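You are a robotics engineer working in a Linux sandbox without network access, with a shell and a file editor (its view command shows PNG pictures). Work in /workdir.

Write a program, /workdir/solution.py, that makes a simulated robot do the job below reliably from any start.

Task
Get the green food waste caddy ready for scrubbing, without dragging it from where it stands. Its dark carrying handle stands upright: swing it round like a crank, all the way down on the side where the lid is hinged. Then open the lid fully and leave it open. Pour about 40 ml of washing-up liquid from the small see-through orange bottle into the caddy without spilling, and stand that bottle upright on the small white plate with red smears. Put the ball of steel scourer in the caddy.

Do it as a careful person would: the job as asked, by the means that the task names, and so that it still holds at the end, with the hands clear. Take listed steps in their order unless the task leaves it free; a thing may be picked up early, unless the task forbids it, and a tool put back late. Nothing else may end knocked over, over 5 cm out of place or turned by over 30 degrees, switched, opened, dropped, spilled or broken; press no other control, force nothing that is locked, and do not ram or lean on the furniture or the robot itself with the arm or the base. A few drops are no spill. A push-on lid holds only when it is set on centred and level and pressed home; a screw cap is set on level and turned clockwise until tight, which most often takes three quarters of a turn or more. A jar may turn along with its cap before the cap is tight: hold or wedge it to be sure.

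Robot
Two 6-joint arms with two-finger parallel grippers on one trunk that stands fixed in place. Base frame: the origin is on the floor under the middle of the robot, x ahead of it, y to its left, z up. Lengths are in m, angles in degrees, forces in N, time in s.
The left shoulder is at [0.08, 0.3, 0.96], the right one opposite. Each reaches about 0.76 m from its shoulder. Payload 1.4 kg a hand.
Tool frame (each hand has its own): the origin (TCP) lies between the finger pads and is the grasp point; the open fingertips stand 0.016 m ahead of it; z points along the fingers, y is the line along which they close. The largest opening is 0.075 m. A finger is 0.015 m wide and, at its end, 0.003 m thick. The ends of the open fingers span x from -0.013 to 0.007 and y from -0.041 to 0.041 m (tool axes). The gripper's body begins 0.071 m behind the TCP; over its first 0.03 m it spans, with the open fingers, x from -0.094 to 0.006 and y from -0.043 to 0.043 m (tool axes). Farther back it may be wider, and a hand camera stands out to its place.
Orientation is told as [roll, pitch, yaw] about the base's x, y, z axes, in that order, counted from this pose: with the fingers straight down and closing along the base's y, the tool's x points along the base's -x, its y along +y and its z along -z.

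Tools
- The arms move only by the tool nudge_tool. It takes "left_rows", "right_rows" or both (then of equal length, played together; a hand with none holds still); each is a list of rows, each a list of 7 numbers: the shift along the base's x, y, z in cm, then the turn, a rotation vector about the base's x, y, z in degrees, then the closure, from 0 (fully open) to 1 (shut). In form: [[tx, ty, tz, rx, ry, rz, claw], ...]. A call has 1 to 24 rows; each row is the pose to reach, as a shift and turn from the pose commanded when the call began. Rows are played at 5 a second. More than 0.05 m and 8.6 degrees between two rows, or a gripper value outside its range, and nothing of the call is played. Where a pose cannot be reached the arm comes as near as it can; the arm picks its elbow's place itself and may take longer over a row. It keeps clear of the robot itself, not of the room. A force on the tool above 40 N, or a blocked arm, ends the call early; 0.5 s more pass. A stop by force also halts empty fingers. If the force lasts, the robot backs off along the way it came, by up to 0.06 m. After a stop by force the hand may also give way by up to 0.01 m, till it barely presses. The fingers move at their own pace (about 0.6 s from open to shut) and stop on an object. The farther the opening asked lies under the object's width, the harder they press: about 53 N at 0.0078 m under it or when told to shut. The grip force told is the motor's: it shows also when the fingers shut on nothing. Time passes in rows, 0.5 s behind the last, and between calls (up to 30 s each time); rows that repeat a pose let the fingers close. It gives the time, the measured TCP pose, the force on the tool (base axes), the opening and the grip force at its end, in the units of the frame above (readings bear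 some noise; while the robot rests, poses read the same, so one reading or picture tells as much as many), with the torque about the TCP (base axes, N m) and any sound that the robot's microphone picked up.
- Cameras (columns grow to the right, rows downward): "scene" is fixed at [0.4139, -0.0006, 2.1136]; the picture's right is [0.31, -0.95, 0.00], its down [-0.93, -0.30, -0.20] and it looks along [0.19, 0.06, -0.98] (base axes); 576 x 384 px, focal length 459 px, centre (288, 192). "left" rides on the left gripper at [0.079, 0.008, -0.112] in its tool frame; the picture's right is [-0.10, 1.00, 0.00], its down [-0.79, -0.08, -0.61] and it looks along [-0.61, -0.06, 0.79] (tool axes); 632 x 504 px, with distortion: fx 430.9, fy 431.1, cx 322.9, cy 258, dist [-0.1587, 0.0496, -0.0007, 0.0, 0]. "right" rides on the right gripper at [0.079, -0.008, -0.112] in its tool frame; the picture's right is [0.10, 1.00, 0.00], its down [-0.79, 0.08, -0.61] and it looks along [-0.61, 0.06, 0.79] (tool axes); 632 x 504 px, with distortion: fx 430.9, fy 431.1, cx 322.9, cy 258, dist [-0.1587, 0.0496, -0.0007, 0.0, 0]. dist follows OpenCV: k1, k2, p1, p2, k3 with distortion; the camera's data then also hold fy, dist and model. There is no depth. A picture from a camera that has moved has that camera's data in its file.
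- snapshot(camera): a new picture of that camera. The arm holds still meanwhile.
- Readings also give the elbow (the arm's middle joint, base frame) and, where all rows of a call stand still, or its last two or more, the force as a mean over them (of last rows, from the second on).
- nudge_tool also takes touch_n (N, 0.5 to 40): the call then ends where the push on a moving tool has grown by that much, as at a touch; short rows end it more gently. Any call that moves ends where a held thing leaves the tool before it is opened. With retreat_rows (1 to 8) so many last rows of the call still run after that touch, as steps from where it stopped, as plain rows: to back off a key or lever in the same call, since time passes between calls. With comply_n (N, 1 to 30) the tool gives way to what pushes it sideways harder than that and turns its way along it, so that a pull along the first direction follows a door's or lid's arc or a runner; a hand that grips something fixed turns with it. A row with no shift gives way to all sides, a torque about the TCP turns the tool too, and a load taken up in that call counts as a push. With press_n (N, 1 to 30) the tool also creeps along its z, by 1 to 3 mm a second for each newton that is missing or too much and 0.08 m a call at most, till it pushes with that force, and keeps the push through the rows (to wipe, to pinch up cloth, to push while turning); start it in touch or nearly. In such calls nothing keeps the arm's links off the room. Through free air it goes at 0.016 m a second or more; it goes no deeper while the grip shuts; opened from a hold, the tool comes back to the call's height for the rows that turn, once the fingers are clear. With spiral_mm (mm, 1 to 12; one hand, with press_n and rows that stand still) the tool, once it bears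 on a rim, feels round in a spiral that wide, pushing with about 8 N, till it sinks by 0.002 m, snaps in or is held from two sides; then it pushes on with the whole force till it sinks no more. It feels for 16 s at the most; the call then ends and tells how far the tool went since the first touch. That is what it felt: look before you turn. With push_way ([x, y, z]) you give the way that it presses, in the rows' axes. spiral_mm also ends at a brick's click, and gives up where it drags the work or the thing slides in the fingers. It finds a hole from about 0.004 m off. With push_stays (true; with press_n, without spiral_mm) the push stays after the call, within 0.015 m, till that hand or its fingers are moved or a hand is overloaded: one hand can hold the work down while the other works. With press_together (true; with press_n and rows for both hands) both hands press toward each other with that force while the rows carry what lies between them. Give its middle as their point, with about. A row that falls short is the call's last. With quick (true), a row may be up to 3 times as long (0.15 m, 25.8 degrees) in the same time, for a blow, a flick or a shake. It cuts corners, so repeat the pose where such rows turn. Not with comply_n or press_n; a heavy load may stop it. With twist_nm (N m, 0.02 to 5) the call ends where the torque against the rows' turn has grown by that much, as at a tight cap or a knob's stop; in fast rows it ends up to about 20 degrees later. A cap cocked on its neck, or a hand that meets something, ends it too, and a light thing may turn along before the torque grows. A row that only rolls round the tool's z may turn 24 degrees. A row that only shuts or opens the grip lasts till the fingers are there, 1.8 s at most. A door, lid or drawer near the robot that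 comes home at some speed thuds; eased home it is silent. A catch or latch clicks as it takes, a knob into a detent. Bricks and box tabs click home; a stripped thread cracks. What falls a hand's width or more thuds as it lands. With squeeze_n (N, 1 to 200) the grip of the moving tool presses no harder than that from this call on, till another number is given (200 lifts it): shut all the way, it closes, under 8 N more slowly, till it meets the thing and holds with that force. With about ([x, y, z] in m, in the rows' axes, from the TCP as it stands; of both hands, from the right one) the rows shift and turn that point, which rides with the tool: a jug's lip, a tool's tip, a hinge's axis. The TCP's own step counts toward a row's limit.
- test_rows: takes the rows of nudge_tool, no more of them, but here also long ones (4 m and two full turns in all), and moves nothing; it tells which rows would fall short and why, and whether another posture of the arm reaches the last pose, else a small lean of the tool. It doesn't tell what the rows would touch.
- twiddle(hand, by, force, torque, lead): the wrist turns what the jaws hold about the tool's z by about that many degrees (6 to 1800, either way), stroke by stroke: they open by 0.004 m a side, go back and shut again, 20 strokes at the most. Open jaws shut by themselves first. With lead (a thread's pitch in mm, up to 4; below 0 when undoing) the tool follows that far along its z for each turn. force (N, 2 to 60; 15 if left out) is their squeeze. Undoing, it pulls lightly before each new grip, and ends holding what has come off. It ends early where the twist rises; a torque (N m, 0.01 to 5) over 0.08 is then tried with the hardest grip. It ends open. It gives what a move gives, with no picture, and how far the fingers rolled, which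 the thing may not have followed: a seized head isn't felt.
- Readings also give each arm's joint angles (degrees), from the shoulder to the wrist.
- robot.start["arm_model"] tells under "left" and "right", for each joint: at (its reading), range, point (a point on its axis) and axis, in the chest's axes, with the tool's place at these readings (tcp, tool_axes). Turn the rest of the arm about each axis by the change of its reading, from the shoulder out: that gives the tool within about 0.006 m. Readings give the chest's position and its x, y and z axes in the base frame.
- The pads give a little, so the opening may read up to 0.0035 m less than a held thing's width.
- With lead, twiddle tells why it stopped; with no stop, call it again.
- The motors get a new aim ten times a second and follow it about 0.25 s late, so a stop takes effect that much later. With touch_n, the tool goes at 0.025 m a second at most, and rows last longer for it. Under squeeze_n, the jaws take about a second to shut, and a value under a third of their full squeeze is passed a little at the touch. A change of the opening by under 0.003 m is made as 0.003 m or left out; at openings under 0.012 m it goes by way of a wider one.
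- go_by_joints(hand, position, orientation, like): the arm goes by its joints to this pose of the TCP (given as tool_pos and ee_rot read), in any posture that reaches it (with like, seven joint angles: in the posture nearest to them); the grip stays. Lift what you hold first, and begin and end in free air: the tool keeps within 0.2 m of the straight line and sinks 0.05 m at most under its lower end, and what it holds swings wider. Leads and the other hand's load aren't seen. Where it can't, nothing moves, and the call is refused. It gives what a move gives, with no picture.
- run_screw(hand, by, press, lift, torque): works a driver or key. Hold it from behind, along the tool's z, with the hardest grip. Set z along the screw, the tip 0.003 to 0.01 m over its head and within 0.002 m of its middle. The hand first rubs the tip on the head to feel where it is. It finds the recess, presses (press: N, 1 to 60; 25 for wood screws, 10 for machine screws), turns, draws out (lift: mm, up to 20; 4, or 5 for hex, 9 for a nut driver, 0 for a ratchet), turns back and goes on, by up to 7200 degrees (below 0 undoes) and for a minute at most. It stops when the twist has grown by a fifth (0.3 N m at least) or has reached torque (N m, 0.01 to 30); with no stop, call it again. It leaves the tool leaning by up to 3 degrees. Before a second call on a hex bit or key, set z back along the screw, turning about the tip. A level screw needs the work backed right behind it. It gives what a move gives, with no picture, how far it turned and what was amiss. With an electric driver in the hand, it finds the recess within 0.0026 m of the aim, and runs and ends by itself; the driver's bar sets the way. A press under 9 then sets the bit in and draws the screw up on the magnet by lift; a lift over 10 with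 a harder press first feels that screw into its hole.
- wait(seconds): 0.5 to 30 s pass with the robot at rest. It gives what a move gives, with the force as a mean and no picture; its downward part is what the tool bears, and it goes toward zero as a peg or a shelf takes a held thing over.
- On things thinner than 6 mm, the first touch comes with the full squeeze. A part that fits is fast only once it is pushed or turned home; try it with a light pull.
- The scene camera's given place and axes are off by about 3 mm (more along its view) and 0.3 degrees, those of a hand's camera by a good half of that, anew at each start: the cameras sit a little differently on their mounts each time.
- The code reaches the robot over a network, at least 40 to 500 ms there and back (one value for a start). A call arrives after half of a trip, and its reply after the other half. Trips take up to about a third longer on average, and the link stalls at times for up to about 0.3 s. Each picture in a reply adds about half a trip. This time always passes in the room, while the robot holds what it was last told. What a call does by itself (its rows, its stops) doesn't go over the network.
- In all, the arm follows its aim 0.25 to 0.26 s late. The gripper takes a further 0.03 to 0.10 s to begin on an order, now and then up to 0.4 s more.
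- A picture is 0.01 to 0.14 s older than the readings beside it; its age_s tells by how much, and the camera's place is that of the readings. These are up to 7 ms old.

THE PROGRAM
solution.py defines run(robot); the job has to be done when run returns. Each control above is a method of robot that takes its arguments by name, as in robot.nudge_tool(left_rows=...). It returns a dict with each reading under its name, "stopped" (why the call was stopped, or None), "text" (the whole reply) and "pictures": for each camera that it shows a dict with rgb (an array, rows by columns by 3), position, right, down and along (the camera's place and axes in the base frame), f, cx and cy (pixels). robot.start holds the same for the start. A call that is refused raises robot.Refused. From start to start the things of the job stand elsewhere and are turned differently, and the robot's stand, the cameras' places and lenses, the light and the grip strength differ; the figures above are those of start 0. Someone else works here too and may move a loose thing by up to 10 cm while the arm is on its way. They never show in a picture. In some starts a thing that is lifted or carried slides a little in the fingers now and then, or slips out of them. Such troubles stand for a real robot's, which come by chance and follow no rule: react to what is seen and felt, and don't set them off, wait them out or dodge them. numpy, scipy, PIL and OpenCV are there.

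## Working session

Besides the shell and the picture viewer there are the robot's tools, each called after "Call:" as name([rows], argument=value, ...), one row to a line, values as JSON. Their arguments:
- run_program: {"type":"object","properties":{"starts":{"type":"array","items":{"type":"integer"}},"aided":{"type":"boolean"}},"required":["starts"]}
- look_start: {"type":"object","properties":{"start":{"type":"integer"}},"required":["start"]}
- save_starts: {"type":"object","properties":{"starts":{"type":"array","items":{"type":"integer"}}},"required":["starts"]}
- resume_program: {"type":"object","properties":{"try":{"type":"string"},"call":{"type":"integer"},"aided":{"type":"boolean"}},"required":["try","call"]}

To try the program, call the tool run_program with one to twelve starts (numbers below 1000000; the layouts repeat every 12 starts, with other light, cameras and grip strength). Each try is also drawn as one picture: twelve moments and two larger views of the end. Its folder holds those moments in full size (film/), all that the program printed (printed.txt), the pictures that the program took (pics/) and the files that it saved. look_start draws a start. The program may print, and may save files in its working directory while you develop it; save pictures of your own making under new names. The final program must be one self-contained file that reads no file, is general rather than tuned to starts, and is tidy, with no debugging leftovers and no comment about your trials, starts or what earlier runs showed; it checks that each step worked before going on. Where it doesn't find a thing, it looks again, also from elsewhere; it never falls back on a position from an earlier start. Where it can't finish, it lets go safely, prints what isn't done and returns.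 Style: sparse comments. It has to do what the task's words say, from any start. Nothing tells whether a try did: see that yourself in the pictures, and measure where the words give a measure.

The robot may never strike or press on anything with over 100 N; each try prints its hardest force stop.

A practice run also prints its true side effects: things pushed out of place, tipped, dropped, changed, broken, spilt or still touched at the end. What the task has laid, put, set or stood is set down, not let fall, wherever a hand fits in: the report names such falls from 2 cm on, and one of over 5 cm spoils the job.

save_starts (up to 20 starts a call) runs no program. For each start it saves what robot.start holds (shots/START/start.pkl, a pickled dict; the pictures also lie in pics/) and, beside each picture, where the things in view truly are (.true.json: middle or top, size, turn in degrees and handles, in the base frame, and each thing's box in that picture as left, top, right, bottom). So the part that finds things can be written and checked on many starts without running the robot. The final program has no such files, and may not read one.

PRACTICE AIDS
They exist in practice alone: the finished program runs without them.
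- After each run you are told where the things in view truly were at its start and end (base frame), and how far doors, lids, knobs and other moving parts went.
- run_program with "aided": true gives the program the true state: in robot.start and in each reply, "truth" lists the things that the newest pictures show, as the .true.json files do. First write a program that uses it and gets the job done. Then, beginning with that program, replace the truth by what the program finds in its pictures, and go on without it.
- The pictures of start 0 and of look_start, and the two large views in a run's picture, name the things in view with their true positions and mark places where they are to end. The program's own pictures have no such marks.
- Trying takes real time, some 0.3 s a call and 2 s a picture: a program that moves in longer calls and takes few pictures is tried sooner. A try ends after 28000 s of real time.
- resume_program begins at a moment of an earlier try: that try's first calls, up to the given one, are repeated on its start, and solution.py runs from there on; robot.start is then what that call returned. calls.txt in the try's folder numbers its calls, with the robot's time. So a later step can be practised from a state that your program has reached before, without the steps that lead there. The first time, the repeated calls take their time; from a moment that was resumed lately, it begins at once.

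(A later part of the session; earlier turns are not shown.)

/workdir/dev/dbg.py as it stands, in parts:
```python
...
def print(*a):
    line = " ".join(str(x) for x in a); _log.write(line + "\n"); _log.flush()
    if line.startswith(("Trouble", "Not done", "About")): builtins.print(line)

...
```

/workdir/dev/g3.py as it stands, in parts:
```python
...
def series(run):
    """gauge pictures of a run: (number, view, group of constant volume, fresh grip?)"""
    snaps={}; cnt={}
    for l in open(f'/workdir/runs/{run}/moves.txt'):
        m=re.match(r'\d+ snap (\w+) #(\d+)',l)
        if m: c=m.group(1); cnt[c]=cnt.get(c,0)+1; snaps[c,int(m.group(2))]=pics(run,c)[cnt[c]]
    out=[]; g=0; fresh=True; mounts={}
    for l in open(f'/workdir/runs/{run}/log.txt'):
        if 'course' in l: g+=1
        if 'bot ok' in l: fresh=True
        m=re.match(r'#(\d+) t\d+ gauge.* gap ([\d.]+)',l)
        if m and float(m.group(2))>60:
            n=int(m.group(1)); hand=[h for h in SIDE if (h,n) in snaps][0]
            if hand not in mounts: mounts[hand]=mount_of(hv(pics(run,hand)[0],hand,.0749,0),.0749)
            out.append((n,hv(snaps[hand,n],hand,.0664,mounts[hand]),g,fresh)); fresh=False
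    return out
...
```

```bash
cd /workdir && cat > dev/cad.py <<'E'
import sys,re
# cad.py run first last : log lines with true caddy pose
run=sys.argv[1]; a,b=int(sys.argv[2]),int(sys.argv[3]); T={}; n=0
for l in open(f'/workdir/runs/{run}/moves.txt'):
    m=re.match(r'(\d+) snap \w+ #(\d+)',l)
    if m: n=int(m.group(2)); T[n]={'call':m.group(1)}
    elif l.startswith('   true'):
        d=eval(l[l.index('{'):])
        if 'yaw' in d: T[n]['c']='%d,%d y%d t%d'%(round(1e3*d['centre'][0]),round(1e3*d['centre'][1]),d['yaw'],d['tilt'])
        elif d['shut_open'][0]==0: T[n]['lid']=d['now']
for l in open(f'/workdir/runs/{run}/log.txt'):
    m=re.match(r'#(\d+) ',l)
    if m: n=int(m.group(1))
    if a<=n<=b and 'glance' not in l:
        l=re.sub(r' +',' ',re.sub(r' sd \[.*| surp [\d.]+','',l.rstrip()))[:140]
        print(l, '|| c%s %s lid %s'%(T.get(n,{}).get('call'),T.get(n,{}).get('c'),T.get(n,{}).get('lid')) if m else '')
E
for s in 62 67; do python3 dev/cad.py 026_start$s 6 99; echo; done
```

```text
#6 t27 survey sup 0.88 cad [676.7 25.4] yaw 119.6 own [94.2 0.5] || c19 678,25 y119 t0 lid -0.0
plans: hook l 1.27; hook l 1.36; hook r 2.93; hook r 3.00; pinch l 0.00; pinch r 0.94 
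#7 t37 l cad ok sup 0.88 n 201 x [-0. -0.2 0.2 0. 0.1 0.1] own [93.8 0. ] || c22 678,25 y119 t0 lid -0.0
#8 t42 r cad ok sup 0.76 n 204 x [-3.9 -3.8 3.3 -1.5 -3.2 1.6] own [94.1 0. ] || c25 678,25 y119 t0 lid -0.0
#9 t47 l cad ok sup 0.79 n 291 x [ 0.3 0.2 0.4 -0.2 -0. -0.3] own [94. 0.] || c30 678,25 y119 t0 lid -0.0
#10 t47 r cad ok sup 0.75 n 224 x [ 0. -1.4 -0.1 0.3 -0.3 0.1] own [93.7 0. ] || c31 678,25 y119 t0 lid -0.0
#11 t51 l cad ok sup 0.72 n 308 x [ 0.3 -1.2 1. -0. -0.1 -0.2] own [94.3 0. ] || c36 678,25 y119 t0 lid -0.0
#12 t51 r cad ok sup 0.71 n 231 x [ 0.1 -0.1 -0.6 0.2 -0.1 0.3] own [93.4 0. ] || c37 678,25 y119 t0 lid -0.0
#13 t61 r cad ok sup 0.72 n 364 x [ 3.8 -3.3 -0.1 0.4 0.3 0.7] own [93.1 14.8] || c47 683,18 y120 t0 lid 13.2
#14 t64 l cad ok sup 0.57 n 287 x [ 5.7 -0.8 3.4 -1.8 0.4 -0.2] own [93.2 35.5] || c51 679,22 y117 t3 lid 37.6
#15 t68 r cad ok sup 0.68 n 378 x [ 1.7 -0.3 7.1 -0.2 1.5 -1.6] own [92.7 50.6] || c55 682,20 y116 t3 lid 53.9
#16 t71 l cad ok sup 0.89 n 127 x [ 1.1 -1. 3.1 -0.4 0.7 -1.4] own [94. 64.5] || c59 678,15 y118 t2 lid 65.4
#17 t75 r cad ok sup 0.74 n 417 x [-5.3 -2.2 2.8 0.6 0.8 -0.4] own [94.5 75. ] || c63 673,16 y118 t1 lid 75.4
heard t81 thud 
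#18 t89 survey sup 0.46 cad [628.2 2.6] yaw -158.0 own [94. -4.5] || c71 643,-3 y111 t0 lid -0.0
plans: escape r 0.41; hook l 0.00; hook l 0.00; hook r 0.00; hook r 0.27 
#19 t100 l cad ok sup 0.70 n 86 x [ 0.4 0.9 1.5 0. -0.2 0.1] own [94. 0.] || c74 643,-3 y111 t0 lid -0.0
#20 t104 l cad ok sup 0.52 n 125 x [-0.3 0.5 -0.1 -0.3 -0. 0. ] own [94. 0.] || c78 643,-3 y111 t0 lid -0.0
#21 t105 l cad ok sup 0.49 n 127 x [-0.4 0.1 0. -0.1 -0. -0. ] own [94. 0.] || c80 643,-3 y111 t0 lid -0.0
#22 t109 l cad ok sup 0.46 n 119 x [-0.3 0.2 0.3 -0.2 0.1 0. ] own [94. 0.] || c85 643,-3 y111 t0 lid -0.0
#23 t114 l cad ok sup 0.47 n 96 x [ 0.4 -0.7 -1.1 0.3 0.2 0.2] own [94. 1.] || c90 643,-3 y111 t0 lid -0.0
Trouble: the lid did not come along 
plans: escape l 0.00 
#24 t122 survey sup 0.87 cad [641.4 -3.3] yaw 111.5 own [94.4 0.7] || c95 643,-3 y111 t0 lid -0.0
plans: hook l 1.33; hook l 1.53; hook r 2.96; hook r 2.88; pinch l 0.00; pinch r 0.37 
#25 t134 l cad ok sup 0.79 n 280 x [ 1.2 -1.6 0.8 -0.2 -0.1 -0.3] own [94. 0.] || c98 643,-3 y111 t0 lid -0.0
#26 t139 r cad ok sup 0.71 n 262 x [-2.8 -0. -0.8 0.1 -0.5 -0. ] own [94.2 0. ] || c101 643,-3 y111 t0 lid -0.0
#27 t144 l cad ok sup 0.71 n 302 x [-0.7 2.1 -0.6 -0.2 0.1 0.1] own [93.7 0. ] || c106 643,-3 y111 t0 lid -0.0
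#28 t144 r cad ok sup 0.72 n 275 x [ 1.1 -1.1 0.6 -0.1 -0.2 0.1] own [94. 0.] || c107 643,-3 y111 t0 lid -0.0
#29 t148 l cad ok sup 0.72 n 303 x [-0.6 0.1 0.4 0. -0.1 -0. ] own [93.7 0. ] || c112 643,-3 y111 t0 lid -0.0
#30 t148 r cad ok sup 0.72 n 284 x [ 0.3 -0. 0.1 -0. -0. 0.1] own [94. 0.] || c113 643,-3 y111 t0 lid -0.0
#31 t157 r cad ok sup 0.52 n 318 x [-0.5 4.7 0.1 0.1 0.3 -0.2] own [94.1 15.8] || c123 642,-5 y105 t0 lid 13.3
#32 t161 l cad ok sup 0.43 n 329 x [-2.3 -4.3 2.9 -0.4 -0.8 -0.1] own [94.6 24.9] || c127 639,-8 y105 t2 lid 25.9
#33 t164 r cad NO sup 0.41 n 331 x [-3.5 2.3 -0.1 0.5 0.5 0.2] own [93.7 42.2] || c130 638,-9 y104 t3 lid 40.2
heard t166 thud 
Trouble: the lid did not come along 
plans: escape l 0.00; escape r 0.00 
#34 t179 survey sup 0.88 cad [631. -6.2] yaw 92.0 own [93.7 0.5] || c138 632,-6 y92 t0 lid -0.0
plans: hook l 2.16; hook l 2.80; hook r 2.78; hook r 2.35; pinch l 0.00; pinch r 0.00 
#35 t190 l cad ok sup 0.81 n 253 x [-0.2 -2.5 -0.5 0.2 0.1 -0. ] own [93.9 0. ] || c141 632,-6 y92 t0 lid -0.0
#36 t194 r cad ok sup 0.80 n 232 x [-2.5 -0.3 -1.2 0.2 -0. -0.3] own [94.2 0. ] || c144 632,-6 y92 t0 lid -0.0
#37 t199 l cad ok sup 0.80 n 309 x [-0.9 0.6 0.3 -0.1 -0.3 0. ] own [93.5 0. ] || c149 632,-6 y92 t0 lid -0.0
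#38 t199 r cad ok sup 0.71 n 308 x [ 2.7 -0. 0.3 -0.1 -0.5 0.3] own [93.8 0. ] || c150 632,-6 y92 t0 lid -0.0
#39 t201 l cad ok sup 0.78 n 320 x [-0.1 0.6 0.2 -0.1 -0.1 -0. ] own [93.4 0. ] || c153 632,-6 y92 t0 lid -0.0
#40 t201 r cad ok sup 0.71 n 315 x [ 0.8 -0.1 -0.3 0.2 -0.1 0.4] own [94.2 0. ] || c154 632,-6 y92 t0 lid -0.0
#41 t210 r cad ok sup 0.68 n 288 x [-2.9 2.6 0.8 0. -0. -0.3] own [93.7 8.8] || c164 633,-6 y91 t0 lid 9.1
#42 t214 l cad ok sup 0.79 n 316 x [ 1.7 -6. 0.9 -0.7 0.4 -1.6] own [94.1 31.4] || c168 631,-9 y88 t0 lid 31.0
#43 t217 r cad ok sup 0.89 n 229 x [-2.6 -0.7 1.2 -0.1 0.7 -1.7] own [93.8 53.2] || c172 634,-11 y89 t0 lid 53.2
#44 t219 l cad ok sup 0.47 n 124 x [ 4.1 0.7 -0.8 -0.5 -0.4 -0.1] own [93.7 66.8] || c174 633,-13 y87 t0 lid 68.3
#45 t221 r cad ok sup 0.87 n 147 x [-4.8 6.7 0.5 -0.3 0.4 -3.1] own [93.7 86.3] || c176 631,-16 y87 t0 lid 86.2
#46 t233 survey sup 0.68 cad [628.2 -20.7] yaw 87.0 own [ 93.7 106.4] || c183 629,-22 y85 t0 lid 108.0
About 0 ml poured. 

#6 t35 survey sup 0.91 cad [624.8 88.6] yaw 73.2 own [91.6 1.2] || c22 629,89 y73 t0 lid -0.0
plans: hook l 2.33; hook l 2.62; hook r 2.56; hook r 2.29; pinch l 0.20; pinch r 0.00 
#7 t45 l cad ok sup 0.73 n 237 x [-6.9 4.8 9.6 -0.5 -3.2 -1.7] own [93.2 0. ] || c25 629,89 y73 t0 lid -0.0
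#8 t51 r cad ok sup 0.74 n 252 x [ 3.7 5.6 -1.2 -0.1 -0.1 0.1] own [92.5 0. ] || c28 629,89 y73 t0 lid -0.0
#9 t58 l cad ok sup 0.64 n 277 x [ 0.4 1.4 0.9 -0. -0.3 -0.1] own [93. 0.] || c33 629,89 y73 t0 lid -0.0
#10 t58 r cad ok sup 0.73 n 309 x [-0. -1.2 1.9 0.3 0.2 0.3] own [93.1 0. ] || c34 629,89 y73 t0 lid -0.0
#11 t62 l cad ok sup 0.62 n 286 x [-0. -0.5 0.3 -0.3 -0. 0. ] own [92.9 0. ] || c38 629,89 y73 t0 lid -0.0
#12 t62 r cad ok sup 0.73 n 323 x [ 0.3 -0. 0.1 0.1 0.2 0.3] own [93.3 0. ] || c39 629,89 y73 t0 lid -0.0
#13 t75 r cad NO sup 0.11 n 338 x [ 3.6 -1.8 -0.5 -0.1 -0.2 -0.1] own [91.7 18.7] || c49 650,88 y75 t13 lid 15.1
heard t78 thud 
Trouble: the lid did not come along 
plans: escape r 0.00; escape l 0.00 
#14 t92 survey sup 0.90 cad [657.3 95.3] yaw 91.4 own [91.9 1.6] || c57 662,96 y91 t0 lid -0.0
plans: hook l 2.18; hook l 2.88; hook r 2.94; hook r 2.35; pinch l 0.00; pinch r 0.15 
#15 t104 l cad ok sup 0.78 n 290 x [-2.3 1.8 0.6 0.1 -0.5 -0.4] own [93.5 0. ] || c60 662,96 y91 t0 lid -0.0
#16 t111 r cad ok sup 0.70 n 283 x [ 2.4 -1.7 0.2 0.4 0.4 -0.8] own [93.3 0. ] || c63 662,96 y91 t0 lid -0.0
#17 t116 l cad ok sup 0.70 n 325 x [ 1. 2. 0.1 -0.1 -0.3 0. ] own [93.3 0. ] || c68 662,96 y91 t0 lid -0.0
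#18 t116 r cad ok sup 0.67 n 282 x [-0.6 2.4 1.3 0. 0.2 0.3] own [93.2 0. ] || c69 662,96 y91 t0 lid -0.0
#19 t122 l cad ok sup 0.68 n 321 x [-0.1 -1.6 -0. -0.2 -0.1 -0.2] own [93.5 0. ] || c74 662,96 y91 t0 lid -0.0
#20 t122 r cad ok sup 0.66 n 298 x [-0.3 0.8 0.2 0. 0. -0.2] own [93.2 0. ] || c75 662,96 y91 t0 lid -0.0
#21 t134 r cad ok sup 0.55 n 331 x [-4. 1.9 1.4 0.3 -0.5 0.3] own [93.2 16.5] || c85 662,96 y89 t0 lid 16.7
#22 t139 l cad ok sup 0.67 n 259 x [ 2.7 -3.1 0.5 -1.2 0.3 -1.4] own [92.6 38.9] || c89 663,95 y89 t1 lid 39.1
#23 t143 r cad ok sup 0.75 n 301 x [ 1.9 -0.3 4.2 -0.1 0.6 -1.4] own [93.3 64.1] || c93 665,93 y90 t1 lid 65.4
#24 t148 l cad NO sup 0.22 n 142 x [-1.2 -0.2 -0.7 0.2 0.1 0. ] own [91.9 66.1] || c97 662,93 y88 t1 lid 108.0
Trouble: the lid did not come along 
plans: escape r 0.00; escape l 0.06 
#25 t166 survey sup 0.72 cad [657. 92.5] yaw 89.2 own [ 92.5 107. ] || c105 662,93 y88 t1 lid 108.0
About 0 ml poured. 
```

```bash
cd /workdir && for s in 63 66; do python3 dev/cad.py 026_start$s 1 99; echo; done
```

```text
#1 t3 survey sup 0.87 cad [545.2 58.2] yaw 104.6 own [-0.8 1.5] || c2 544,55 y105 t0 lid -0.0
plans: fork l 0.00; fork r 0.46 
#2 t10 l cad NO sup 0.38 n 122 x [ 4.8 0.5 -2.6 1.1 -2. -0.4] own [0.2 0. ] || c5 544,55 y105 t0 lid -0.0
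Trouble: the caddy is not where it was 
plans: escape l 0.00 
#3 t17 survey sup 0.87 cad [545.2 58.2] yaw 104.6 own [-0.8 1.5] || c10 544,55 y105 t0 lid -0.0
plans: fork l 0.19; fork r 0.31 
#4 t23 l cad ok sup 0.72 n 226 x [ 5.1 -8.5 9.5 1.6 -5.2 -1.5] own [0.7 0. ] || c13 544,55 y105 t0 lid -0.0
#5 t25 l cad ok sup 0.78 n 244 x [-1.3 -2.6 2.9 0.5 -0.8 0. ] own [0.1 0. ] || c16 544,55 y105 t0 lid -0.0
#6 t30 l cad ok sup 0.72 n 274 x [-2.5 0. 4.5 -0. -0.1 0.7] own [18.2 0. ] || c21 544,55 y105 t0 lid -0.0
#7 t33 l cad ok sup 0.70 n 223 x [-3.2 1.8 2.2 -0.6 0.1 0.2] own [68. 0.] || c24 544,55 y105 t0 lid -0.0
#8 t40 survey sup 0.94 cad [545.2 58.2] yaw 104.6 own [93.7 1.8] || c28 544,55 y105 t0 lid -0.0
plans: hook l 0.39; hook l 1.77; hook r 2.57; hook r 2.04 
#9 t50 l cad NO sup 0.10 n 48 x [ 0.3 0.1 -0.1 0. -0. 0. ] own [93.7 0. ] || c31 544,55 y105 t0 lid -0.0
Trouble: the caddy is not where it was 
plans: escape l 0.25 
#10 t58 survey sup 0.94 cad [545.2 58.2] yaw 104.6 own [93.7 1.8] || c36 544,55 y105 t0 lid -0.0
plans: hook l 1.01; hook l 1.56; hook r 2.52; hook r 2.16; pinch l 0.00; pinch r 0.00 
#11 t68 l cad ok sup 0.77 n 290 x [-4.5 -5.6 5.2 1.4 -1.8 -0.1] own [94. 0.] || c39 544,55 y105 t0 lid -0.0
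#12 t73 r cad ok sup 0.75 n 222 x [-1.2 1.8 5.1 0.2 -2.7 0.7] own [94.1 0. ] || c42 544,55 y105 t0 lid -0.0
#13 t78 l cad ok sup 0.71 n 309 x [-1.8 0.3 0.4 -0.2 -0.3 0.1] own [93.8 0. ] || c47 544,55 y105 t0 lid -0.0
#14 t78 r cad ok sup 0.67 n 291 x [-1.4 -2.1 2.6 0.5 -0.3 -0.1] own [93.9 0. ] || c48 544,55 y105 t0 lid -0.0
#15 t82 l cad ok sup 0.70 n 318 x [-0.6 -0. 0.9 -0. -0.1 0.2] own [93.7 0. ] || c53 544,55 y105 t0 lid -0.0
#16 t82 r cad ok sup 0.63 n 310 x [-0.6 0.1 0.6 0. -0.1 -0.1] own [93.9 0. ] || c54 544,55 y105 t0 lid -0.0
#17 t89 r cad ok sup 0.56 n 337 x [-1.4 1.6 0.7 -0.1 0.2 -0.2] own [93.6 13.4] || c63 544,54 y104 t0 lid 12.8
#18 t91 l cad ok sup 0.72 n 293 x [ 0.4 -3.1 0.2 -0.2 0.4 0.3] own [93.7 29.2] || c65 544,54 y104 t0 lid 29.1
#19 t93 r cad ok sup 0.81 n 202 x [-3. 1. 1.4 0. 0.4 -2.1] own [93.7 49.8] || c67 546,52 y103 t0 lid 49.8
#20 t95 l cad ok sup 0.88 n 159 x [ 2.4 0.1 0.4 -0.1 0.4 -0.1] own [93.3 70.1] || c70 547,52 y103 t0 lid 70.4
#21 t99 r cad NO sup 0.39 n 157 x [ 1. -1.3 -4.2 -0.2 0.2 -0.3] own [93.7 85.8] || c74 548,50 y102 t0 lid 108.0
Trouble: the lid did not come along 
plans: escape l 0.00; escape r 0.07 
#22 t113 survey sup 0.80 cad [548.6 53.5] yaw 102.1 own [ 94.3 110. ] || c82 548,50 y102 t0 lid 108.0
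About 0 ml poured. 

#1 t3 survey sup 0.87 cad [635. -9.1] yaw -54.2 own [-0.5 -0.7] || c2 634,-8 y-54 t0 lid -0.0
plans: fork l 0.00; fork r 1.40 
#2 t10 l cad ok sup 0.93 n 132 x [ 2.1 -5.5 3.9 -1. 0.4 2.1] own [-0.1 0. ] || c5 634,-8 y-54 t0 lid -0.0
#3 t13 l cad ok sup 0.95 n 164 x [-1.8 0.6 1.2 -0. 0. 0.5] own [-0.2 0. ] || c8 634,-8 y-54 t0 lid -0.0
#4 t17 l cad ok sup 0.87 n 206 x [ 2.6 -0.3 0.8 0. -0.1 0.1] own [19. 0.] || c12 634,-8 y-54 t0 lid -0.0
#5 t20 l cad ok sup 0.80 n 243 x [-3.1 1.9 -1.4 0.5 0.2 -0.2] own [70.5 0. ] || c15 634,-8 y-54 t0 lid -0.0
#6 t28 survey sup 0.93 cad [635. -9.1] yaw -54.2 own [93. 0.4] || c20 634,-8 y-53 t0 lid -0.0
plans: hook l 0.06; hook l 0.00; hook r 0.00; hook r 0.00 
#7 t37 l cad ok sup 0.50 n 91 x [-0.2 -0.5 -1.7 -0.5 0.3 -0. ] own [93. 0.] || c23 634,-8 y-53 t0 lid -0.0
#8 t41 l cad NO sup 0.31 n 115 x [ 0.6 1. -1.9 -0.2 0.3 0.1] own [93. 0.] || c27 634,-8 y-53 t0 lid -0.0
Trouble: the caddy is not where it was 
plans: escape l 0.00 
#9 t49 survey sup 0.93 cad [635. -9.1] yaw -54.2 own [93. 0.4] || c32 634,-8 y-53 t0 lid -0.0
plans: hook l 0.08; hook l 0.00; hook r 0.00; hook r 0.00 
#10 t59 r cad ok sup 0.61 n 98 x [ 0.4 3.8 -0.8 -1.4 0.1 0.9] own [93. 0.] || c35 634,-8 y-53 t0 lid -0.0
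#11 t63 r cad ok sup 0.57 n 128 x [ 0.2 -1.4 -0. -0.1 0. -0.2] own [93. 0.] || c39 634,-8 y-53 t0 lid -0.0
#12 t65 r cad ok sup 0.54 n 125 x [ 0.5 0.4 -0. 0.1 -0.1 0. ] own [93. 0.] || c41 634,-8 y-53 t0 lid -0.0
#13 t67 r cad ok sup 0.51 n 119 x [ 0. -0. -0.2 0.2 -0.1 0. ] own [93. 0.] || c44 634,-8 y-53 t0 lid -0.0
#14 t71 r cad ok sup 0.66 n 118 x [ 0.3 -0.5 -0.1 -0.1 -0.3 0.1] own [93. 8.2] || c48 634,-8 y-53 t0 lid 8.2
#15 t74 r cad ok sup 0.52 n 120 x [ 1.9 2.4 0.3 -0.3 -0.3 0.2] own [93. 10.6] || c51 639,-10 y-49 t2 lid 8.0
#16 t76 r cad ok sup 0.48 n 177 x [ 3. -0.1 1.2 -1.1 0.1 0.5] own [93. 30.4] || c53 637,-12 y-49 t0 lid 32.5
#17 t79 r cad ok sup 0.44 n 195 x [-0.4 -3.2 2.8 -0.7 -0. 0.1] own [93. 42.4] || c55 636,-12 y-49 t0 lid 45.3
#18 t82 r cad NO sup 0.33 n 109 x [ 1.5 1.2 2.9 0.3 -0.3 0.4] own [93. 67.6] || c58 636,-12 y-49 t0 lid 71.9
Trouble: the lid did not come along 
plans: escape r 0.00 
heard t90 thud 
#19 t90 survey sup 0.93 cad [637.9 -13. ] yaw -49.0 own [92.6 0.1] || c63 636,-12 y-49 t0 lid -0.0
plans: hook l 0.20; hook l 0.00; hook r 0.00; hook r 0.00 
#20 t100 r cad ok sup 0.90 n 128 x [-1.1 1.4 0.6 -0. -0.8 0.9] own [92.6 0. ] || c66 636,-12 y-49 t0 lid -0.0
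#21 t105 r cad ok sup 0.90 n 133 x [ 0.1 -0.4 0.1 0. -0.1 0. ] own [92.6 0. ] || c71 636,-12 y-49 t0 lid -0.0
#22 t109 r cad ok sup 0.90 n 128 x [ 0.4 -1.5 0.4 -0. -0.1 -0.1] own [92.6 0. ] || c76 636,-12 y-49 t0 lid -0.0
#23 t113 r cad ok sup 0.90 n 124 x [-0.6 0.3 0. -0.1 0.1 0.1] own [92.6 0. ] || c81 636,-12 y-49 t0 lid -0.0
#24 t120 r cad ok sup 0.87 n 113 x [ 0.9 0. 0.7 -0.1 0.1 -0. ] own [92.6 8. ] || c89 636,-12 y-49 t0 lid 8.4
#25 t123 r cad ok sup 0.87 n 112 x [-0.4 0.2 1.4 -0. 0. 0.2] own [92.6 8.9] || c93 636,-13 y-48 t0 lid 9.2
#26 t126 r cad ok sup 0.98 n 206 x [ 1. -2.3 0.1 -0.4 -0.3 -0.4] own [92.6 32.3] || c96 636,-13 y-48 t0 lid 32.3
#27 t129 r cad ok sup 0.94 n 210 x [-0.3 -1.3 -0.7 -0.3 -0.2 -0.2] own [92.6 44.6] || c99 636,-13 y-48 t0 lid 44.4
#28 t132 r cad ok sup 0.95 n 144 x [ 0. -2.6 0.3 -0.3 -0.2 -0.4] own [92.6 69. ] || c101 636,-13 y-48 t0 lid 69.1
#29 t140 survey sup 0.76 cad [637.9 -13. ] yaw -49.0 own [ 92.1 106.9] || c105 636,-13 y-48 t0 lid 108.0
About 0 ml poured. 
```

```bash
cd /workdir && wc -l src/*.py dev/*.py && cat build.sh && cat src/a_kin.py
```

```text
   103 src/a_kin.py
   432 src/b_vis.py
   151 src/c_world.py
   278 src/d_ways.py
   200 src/e_rig.py
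   156 src/f_eye.py
   350 src/g_job.py
    16 dev/all.py
    69 dev/base.py
    16 dev/cad.py
   120 dev/dbg.py
    28 dev/e1.py
    15 dev/e2.py
    38 dev/e3.py
    29 dev/e4.py
    46 dev/e5.py
    27 dev/e6.py
    32 dev/e7.py
    31 dev/e8.py
    31 dev/feas.py
    20 dev/g1.py
    22 dev/g2.py
    27 dev/g3.py
    11 dev/io.py
    27 dev/liq0.py
    14 dev/mont.py
    13 dev/r1.py
     3 dev/r2.py
    17 dev/r3.py
     2 dev/r4.py
    94 dev/rig0.py
    33 dev/s1.py
    21 dev/sag.py
    35 dev/shape0.py
    50 dev/tmp1.py
   100 dev/vis0.py
    85 dev/vis1.py
  2742 total
#!/bin/sh
cd /workdir && cat src/*.py dev/dbg.py "$@" > solution.py && python3 -m py_compile solution.py && echo built
"""Handle down, lid open, 40 ml of washing-up liquid into the caddy, bottle on the plate, scourer in the caddy."""
import cv2
import numpy as np
from scipy.linalg import block_diag
from scipy.spatial import ConvexHull
from scipy.spatial.transform import Rotation as Rot

SIDE = {"left": 1.0, "right": -1.0}
OTHER = {"left": "right", "right": "left"}
UP = np.array([0.0, 0.0, 1.0])
TOP = 0.9
OPEN = 0.075


class Failed(Exception):
    pass


# ---------------------------------------------------------------- kinematics

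Q_LO = np.array([-148.0, -88, 16, -88, 8, -118])
Q_HI = np.array([173.0, 118, 175, 88, 172, 118])
UPPER, FORE, FORE_BEND = 0.264, np.hypot(0.245, 0.06), np.arctan2(0.06, 0.245)
LEVEL = np.array([[0.0, 0, 1], [0, 1, 0], [-1, 0, 0]])


def unit(v):
    v = np.asarray(v, float)
    return v / (np.linalg.norm(v, axis=-1, keepdims=True) + 1e-12)


def vec(*parts):
    return np.stack(np.broadcast_arrays(*parts), -1).astype(float)


def apply(R, v):
    return (R @ np.asarray(v, float)[..., None])[..., 0]


def flip(R):
    return np.swapaxes(R, -1, -2)


def spin(w):
    w = np.array(w, float)
    return Rot.from_rotvec(w.reshape(-1, 3), degrees=True).as_matrix().reshape(w.shape + (3,))


def rotvec(R):
    return Rot.from_matrix(R).as_rotvec(degrees=True)


def heading(yaw):
    return vec(np.cos(np.radians(yaw)), np.sin(np.radians(yaw)), 0)


def angle(a, b):
    return np.degrees(np.arccos(np.clip((unit(a) * unit(b)).sum(-1), -1, 1)))


def aim(angles):
    """Tool axes from (yaw, dip, roll) of the fingers; at roll 0 the camera hangs below them."""
    a = np.array(angles, float)
    return (Rot.from_euler("ZYX", a.reshape(-1, 3), degrees=True).as_matrix() @ LEVEL).reshape(a.shape + (3,))


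def angles_of(R):
    return Rot.from_matrix(R @ LEVEL.T).as_euler("ZYX", degrees=True)


def reach(hand, p, R):
    """Degrees left to the nearest joint limit (below 0: out of reach), and the places of elbow, wrist, hand joint and its motor."""
    s, base, z = -SIDE[hand], np.array([0.06, 0.3 * SIDE[hand], 0.96]), R[..., 2]
    joint = p - 0.1663 * z - 0.044 * R[..., 0]
    w = joint - base
    a1 = np.arctan2(w[..., 1], w[..., 0])
    c, n = np.cos(a1), np.sin(a1)
    a5 = np.arcsin(np.clip(n * z[..., 0] - c * z[..., 1], -1, 1))
    phi = np.arctan2(-z[..., 2], c * z[..., 0] + n * z[..., 1])
    u = np.hypot(w[..., 0], w[..., 1]) - 0.02 - 0.074 * np.cos(phi)
    v = w[..., 2] + 0.074 * np.sin(phi)
    bend = np.arccos(np.clip((u * u + v * v - UPPER ** 2 - FORE ** 2) / (2 * UPPER * FORE), -1, 1))
    a2 = np.arctan2(u, v) - np.arctan2(FORE * np.sin(bend), UPPER + FORE * np.cos(bend))
    a3 = bend + FORE_BEND
    a4 = (phi - a2 - a3 + 1.5 * np.pi) % (2 * np.pi) - np.pi
    k = vec(c * np.sin(phi), n * np.sin(phi), np.cos(phi))
    a6 = np.arctan2((k * R[..., 1]).sum(-1), -(k * R[..., 0]).sum(-1))
    q = np.degrees(vec(s * a1, a2, a3, a4, np.pi / 2 + s * a5, s * a6))
    room = np.minimum(np.minimum(q - Q_LO, Q_HI - q).min(-1), (UPPER + FORE - 0.001 - np.hypot(u, v)) / 0.0015)
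    out = 0.02 + UPPER * np.sin(a2)
    elbow = base + vec(c * out, n * out, UPPER * np.cos(a2))
    return room, elbow, base + vec(c * (u + 0.02), n * (u + 0.02), v), joint, joint + 0.05 * k


def levers(hand, p, R):
    """The shift (m) and turn (degrees) of the tool for one degree at each joint, and for a shift of the whole arm."""
    _, elbow, wrist, joint, motor = reach(hand, p, R)
    base = np.array([0.06, 0.3 * SIDE[hand], 0.96])
    out = unit((joint - base) * [1, 1, 0])
    across = np.cross(UP, out)
    axes = np.array([UP, across, across, across, unit(motor - joint), R[:, 2]])
    points = np.array([base, base + 0.02 * out, elbow, wrist, joint, joint])
    return np.c_[np.c_[np.radians(np.cross(axes, p - points)), axes].T, np.eye(6)[:, :3]]
```

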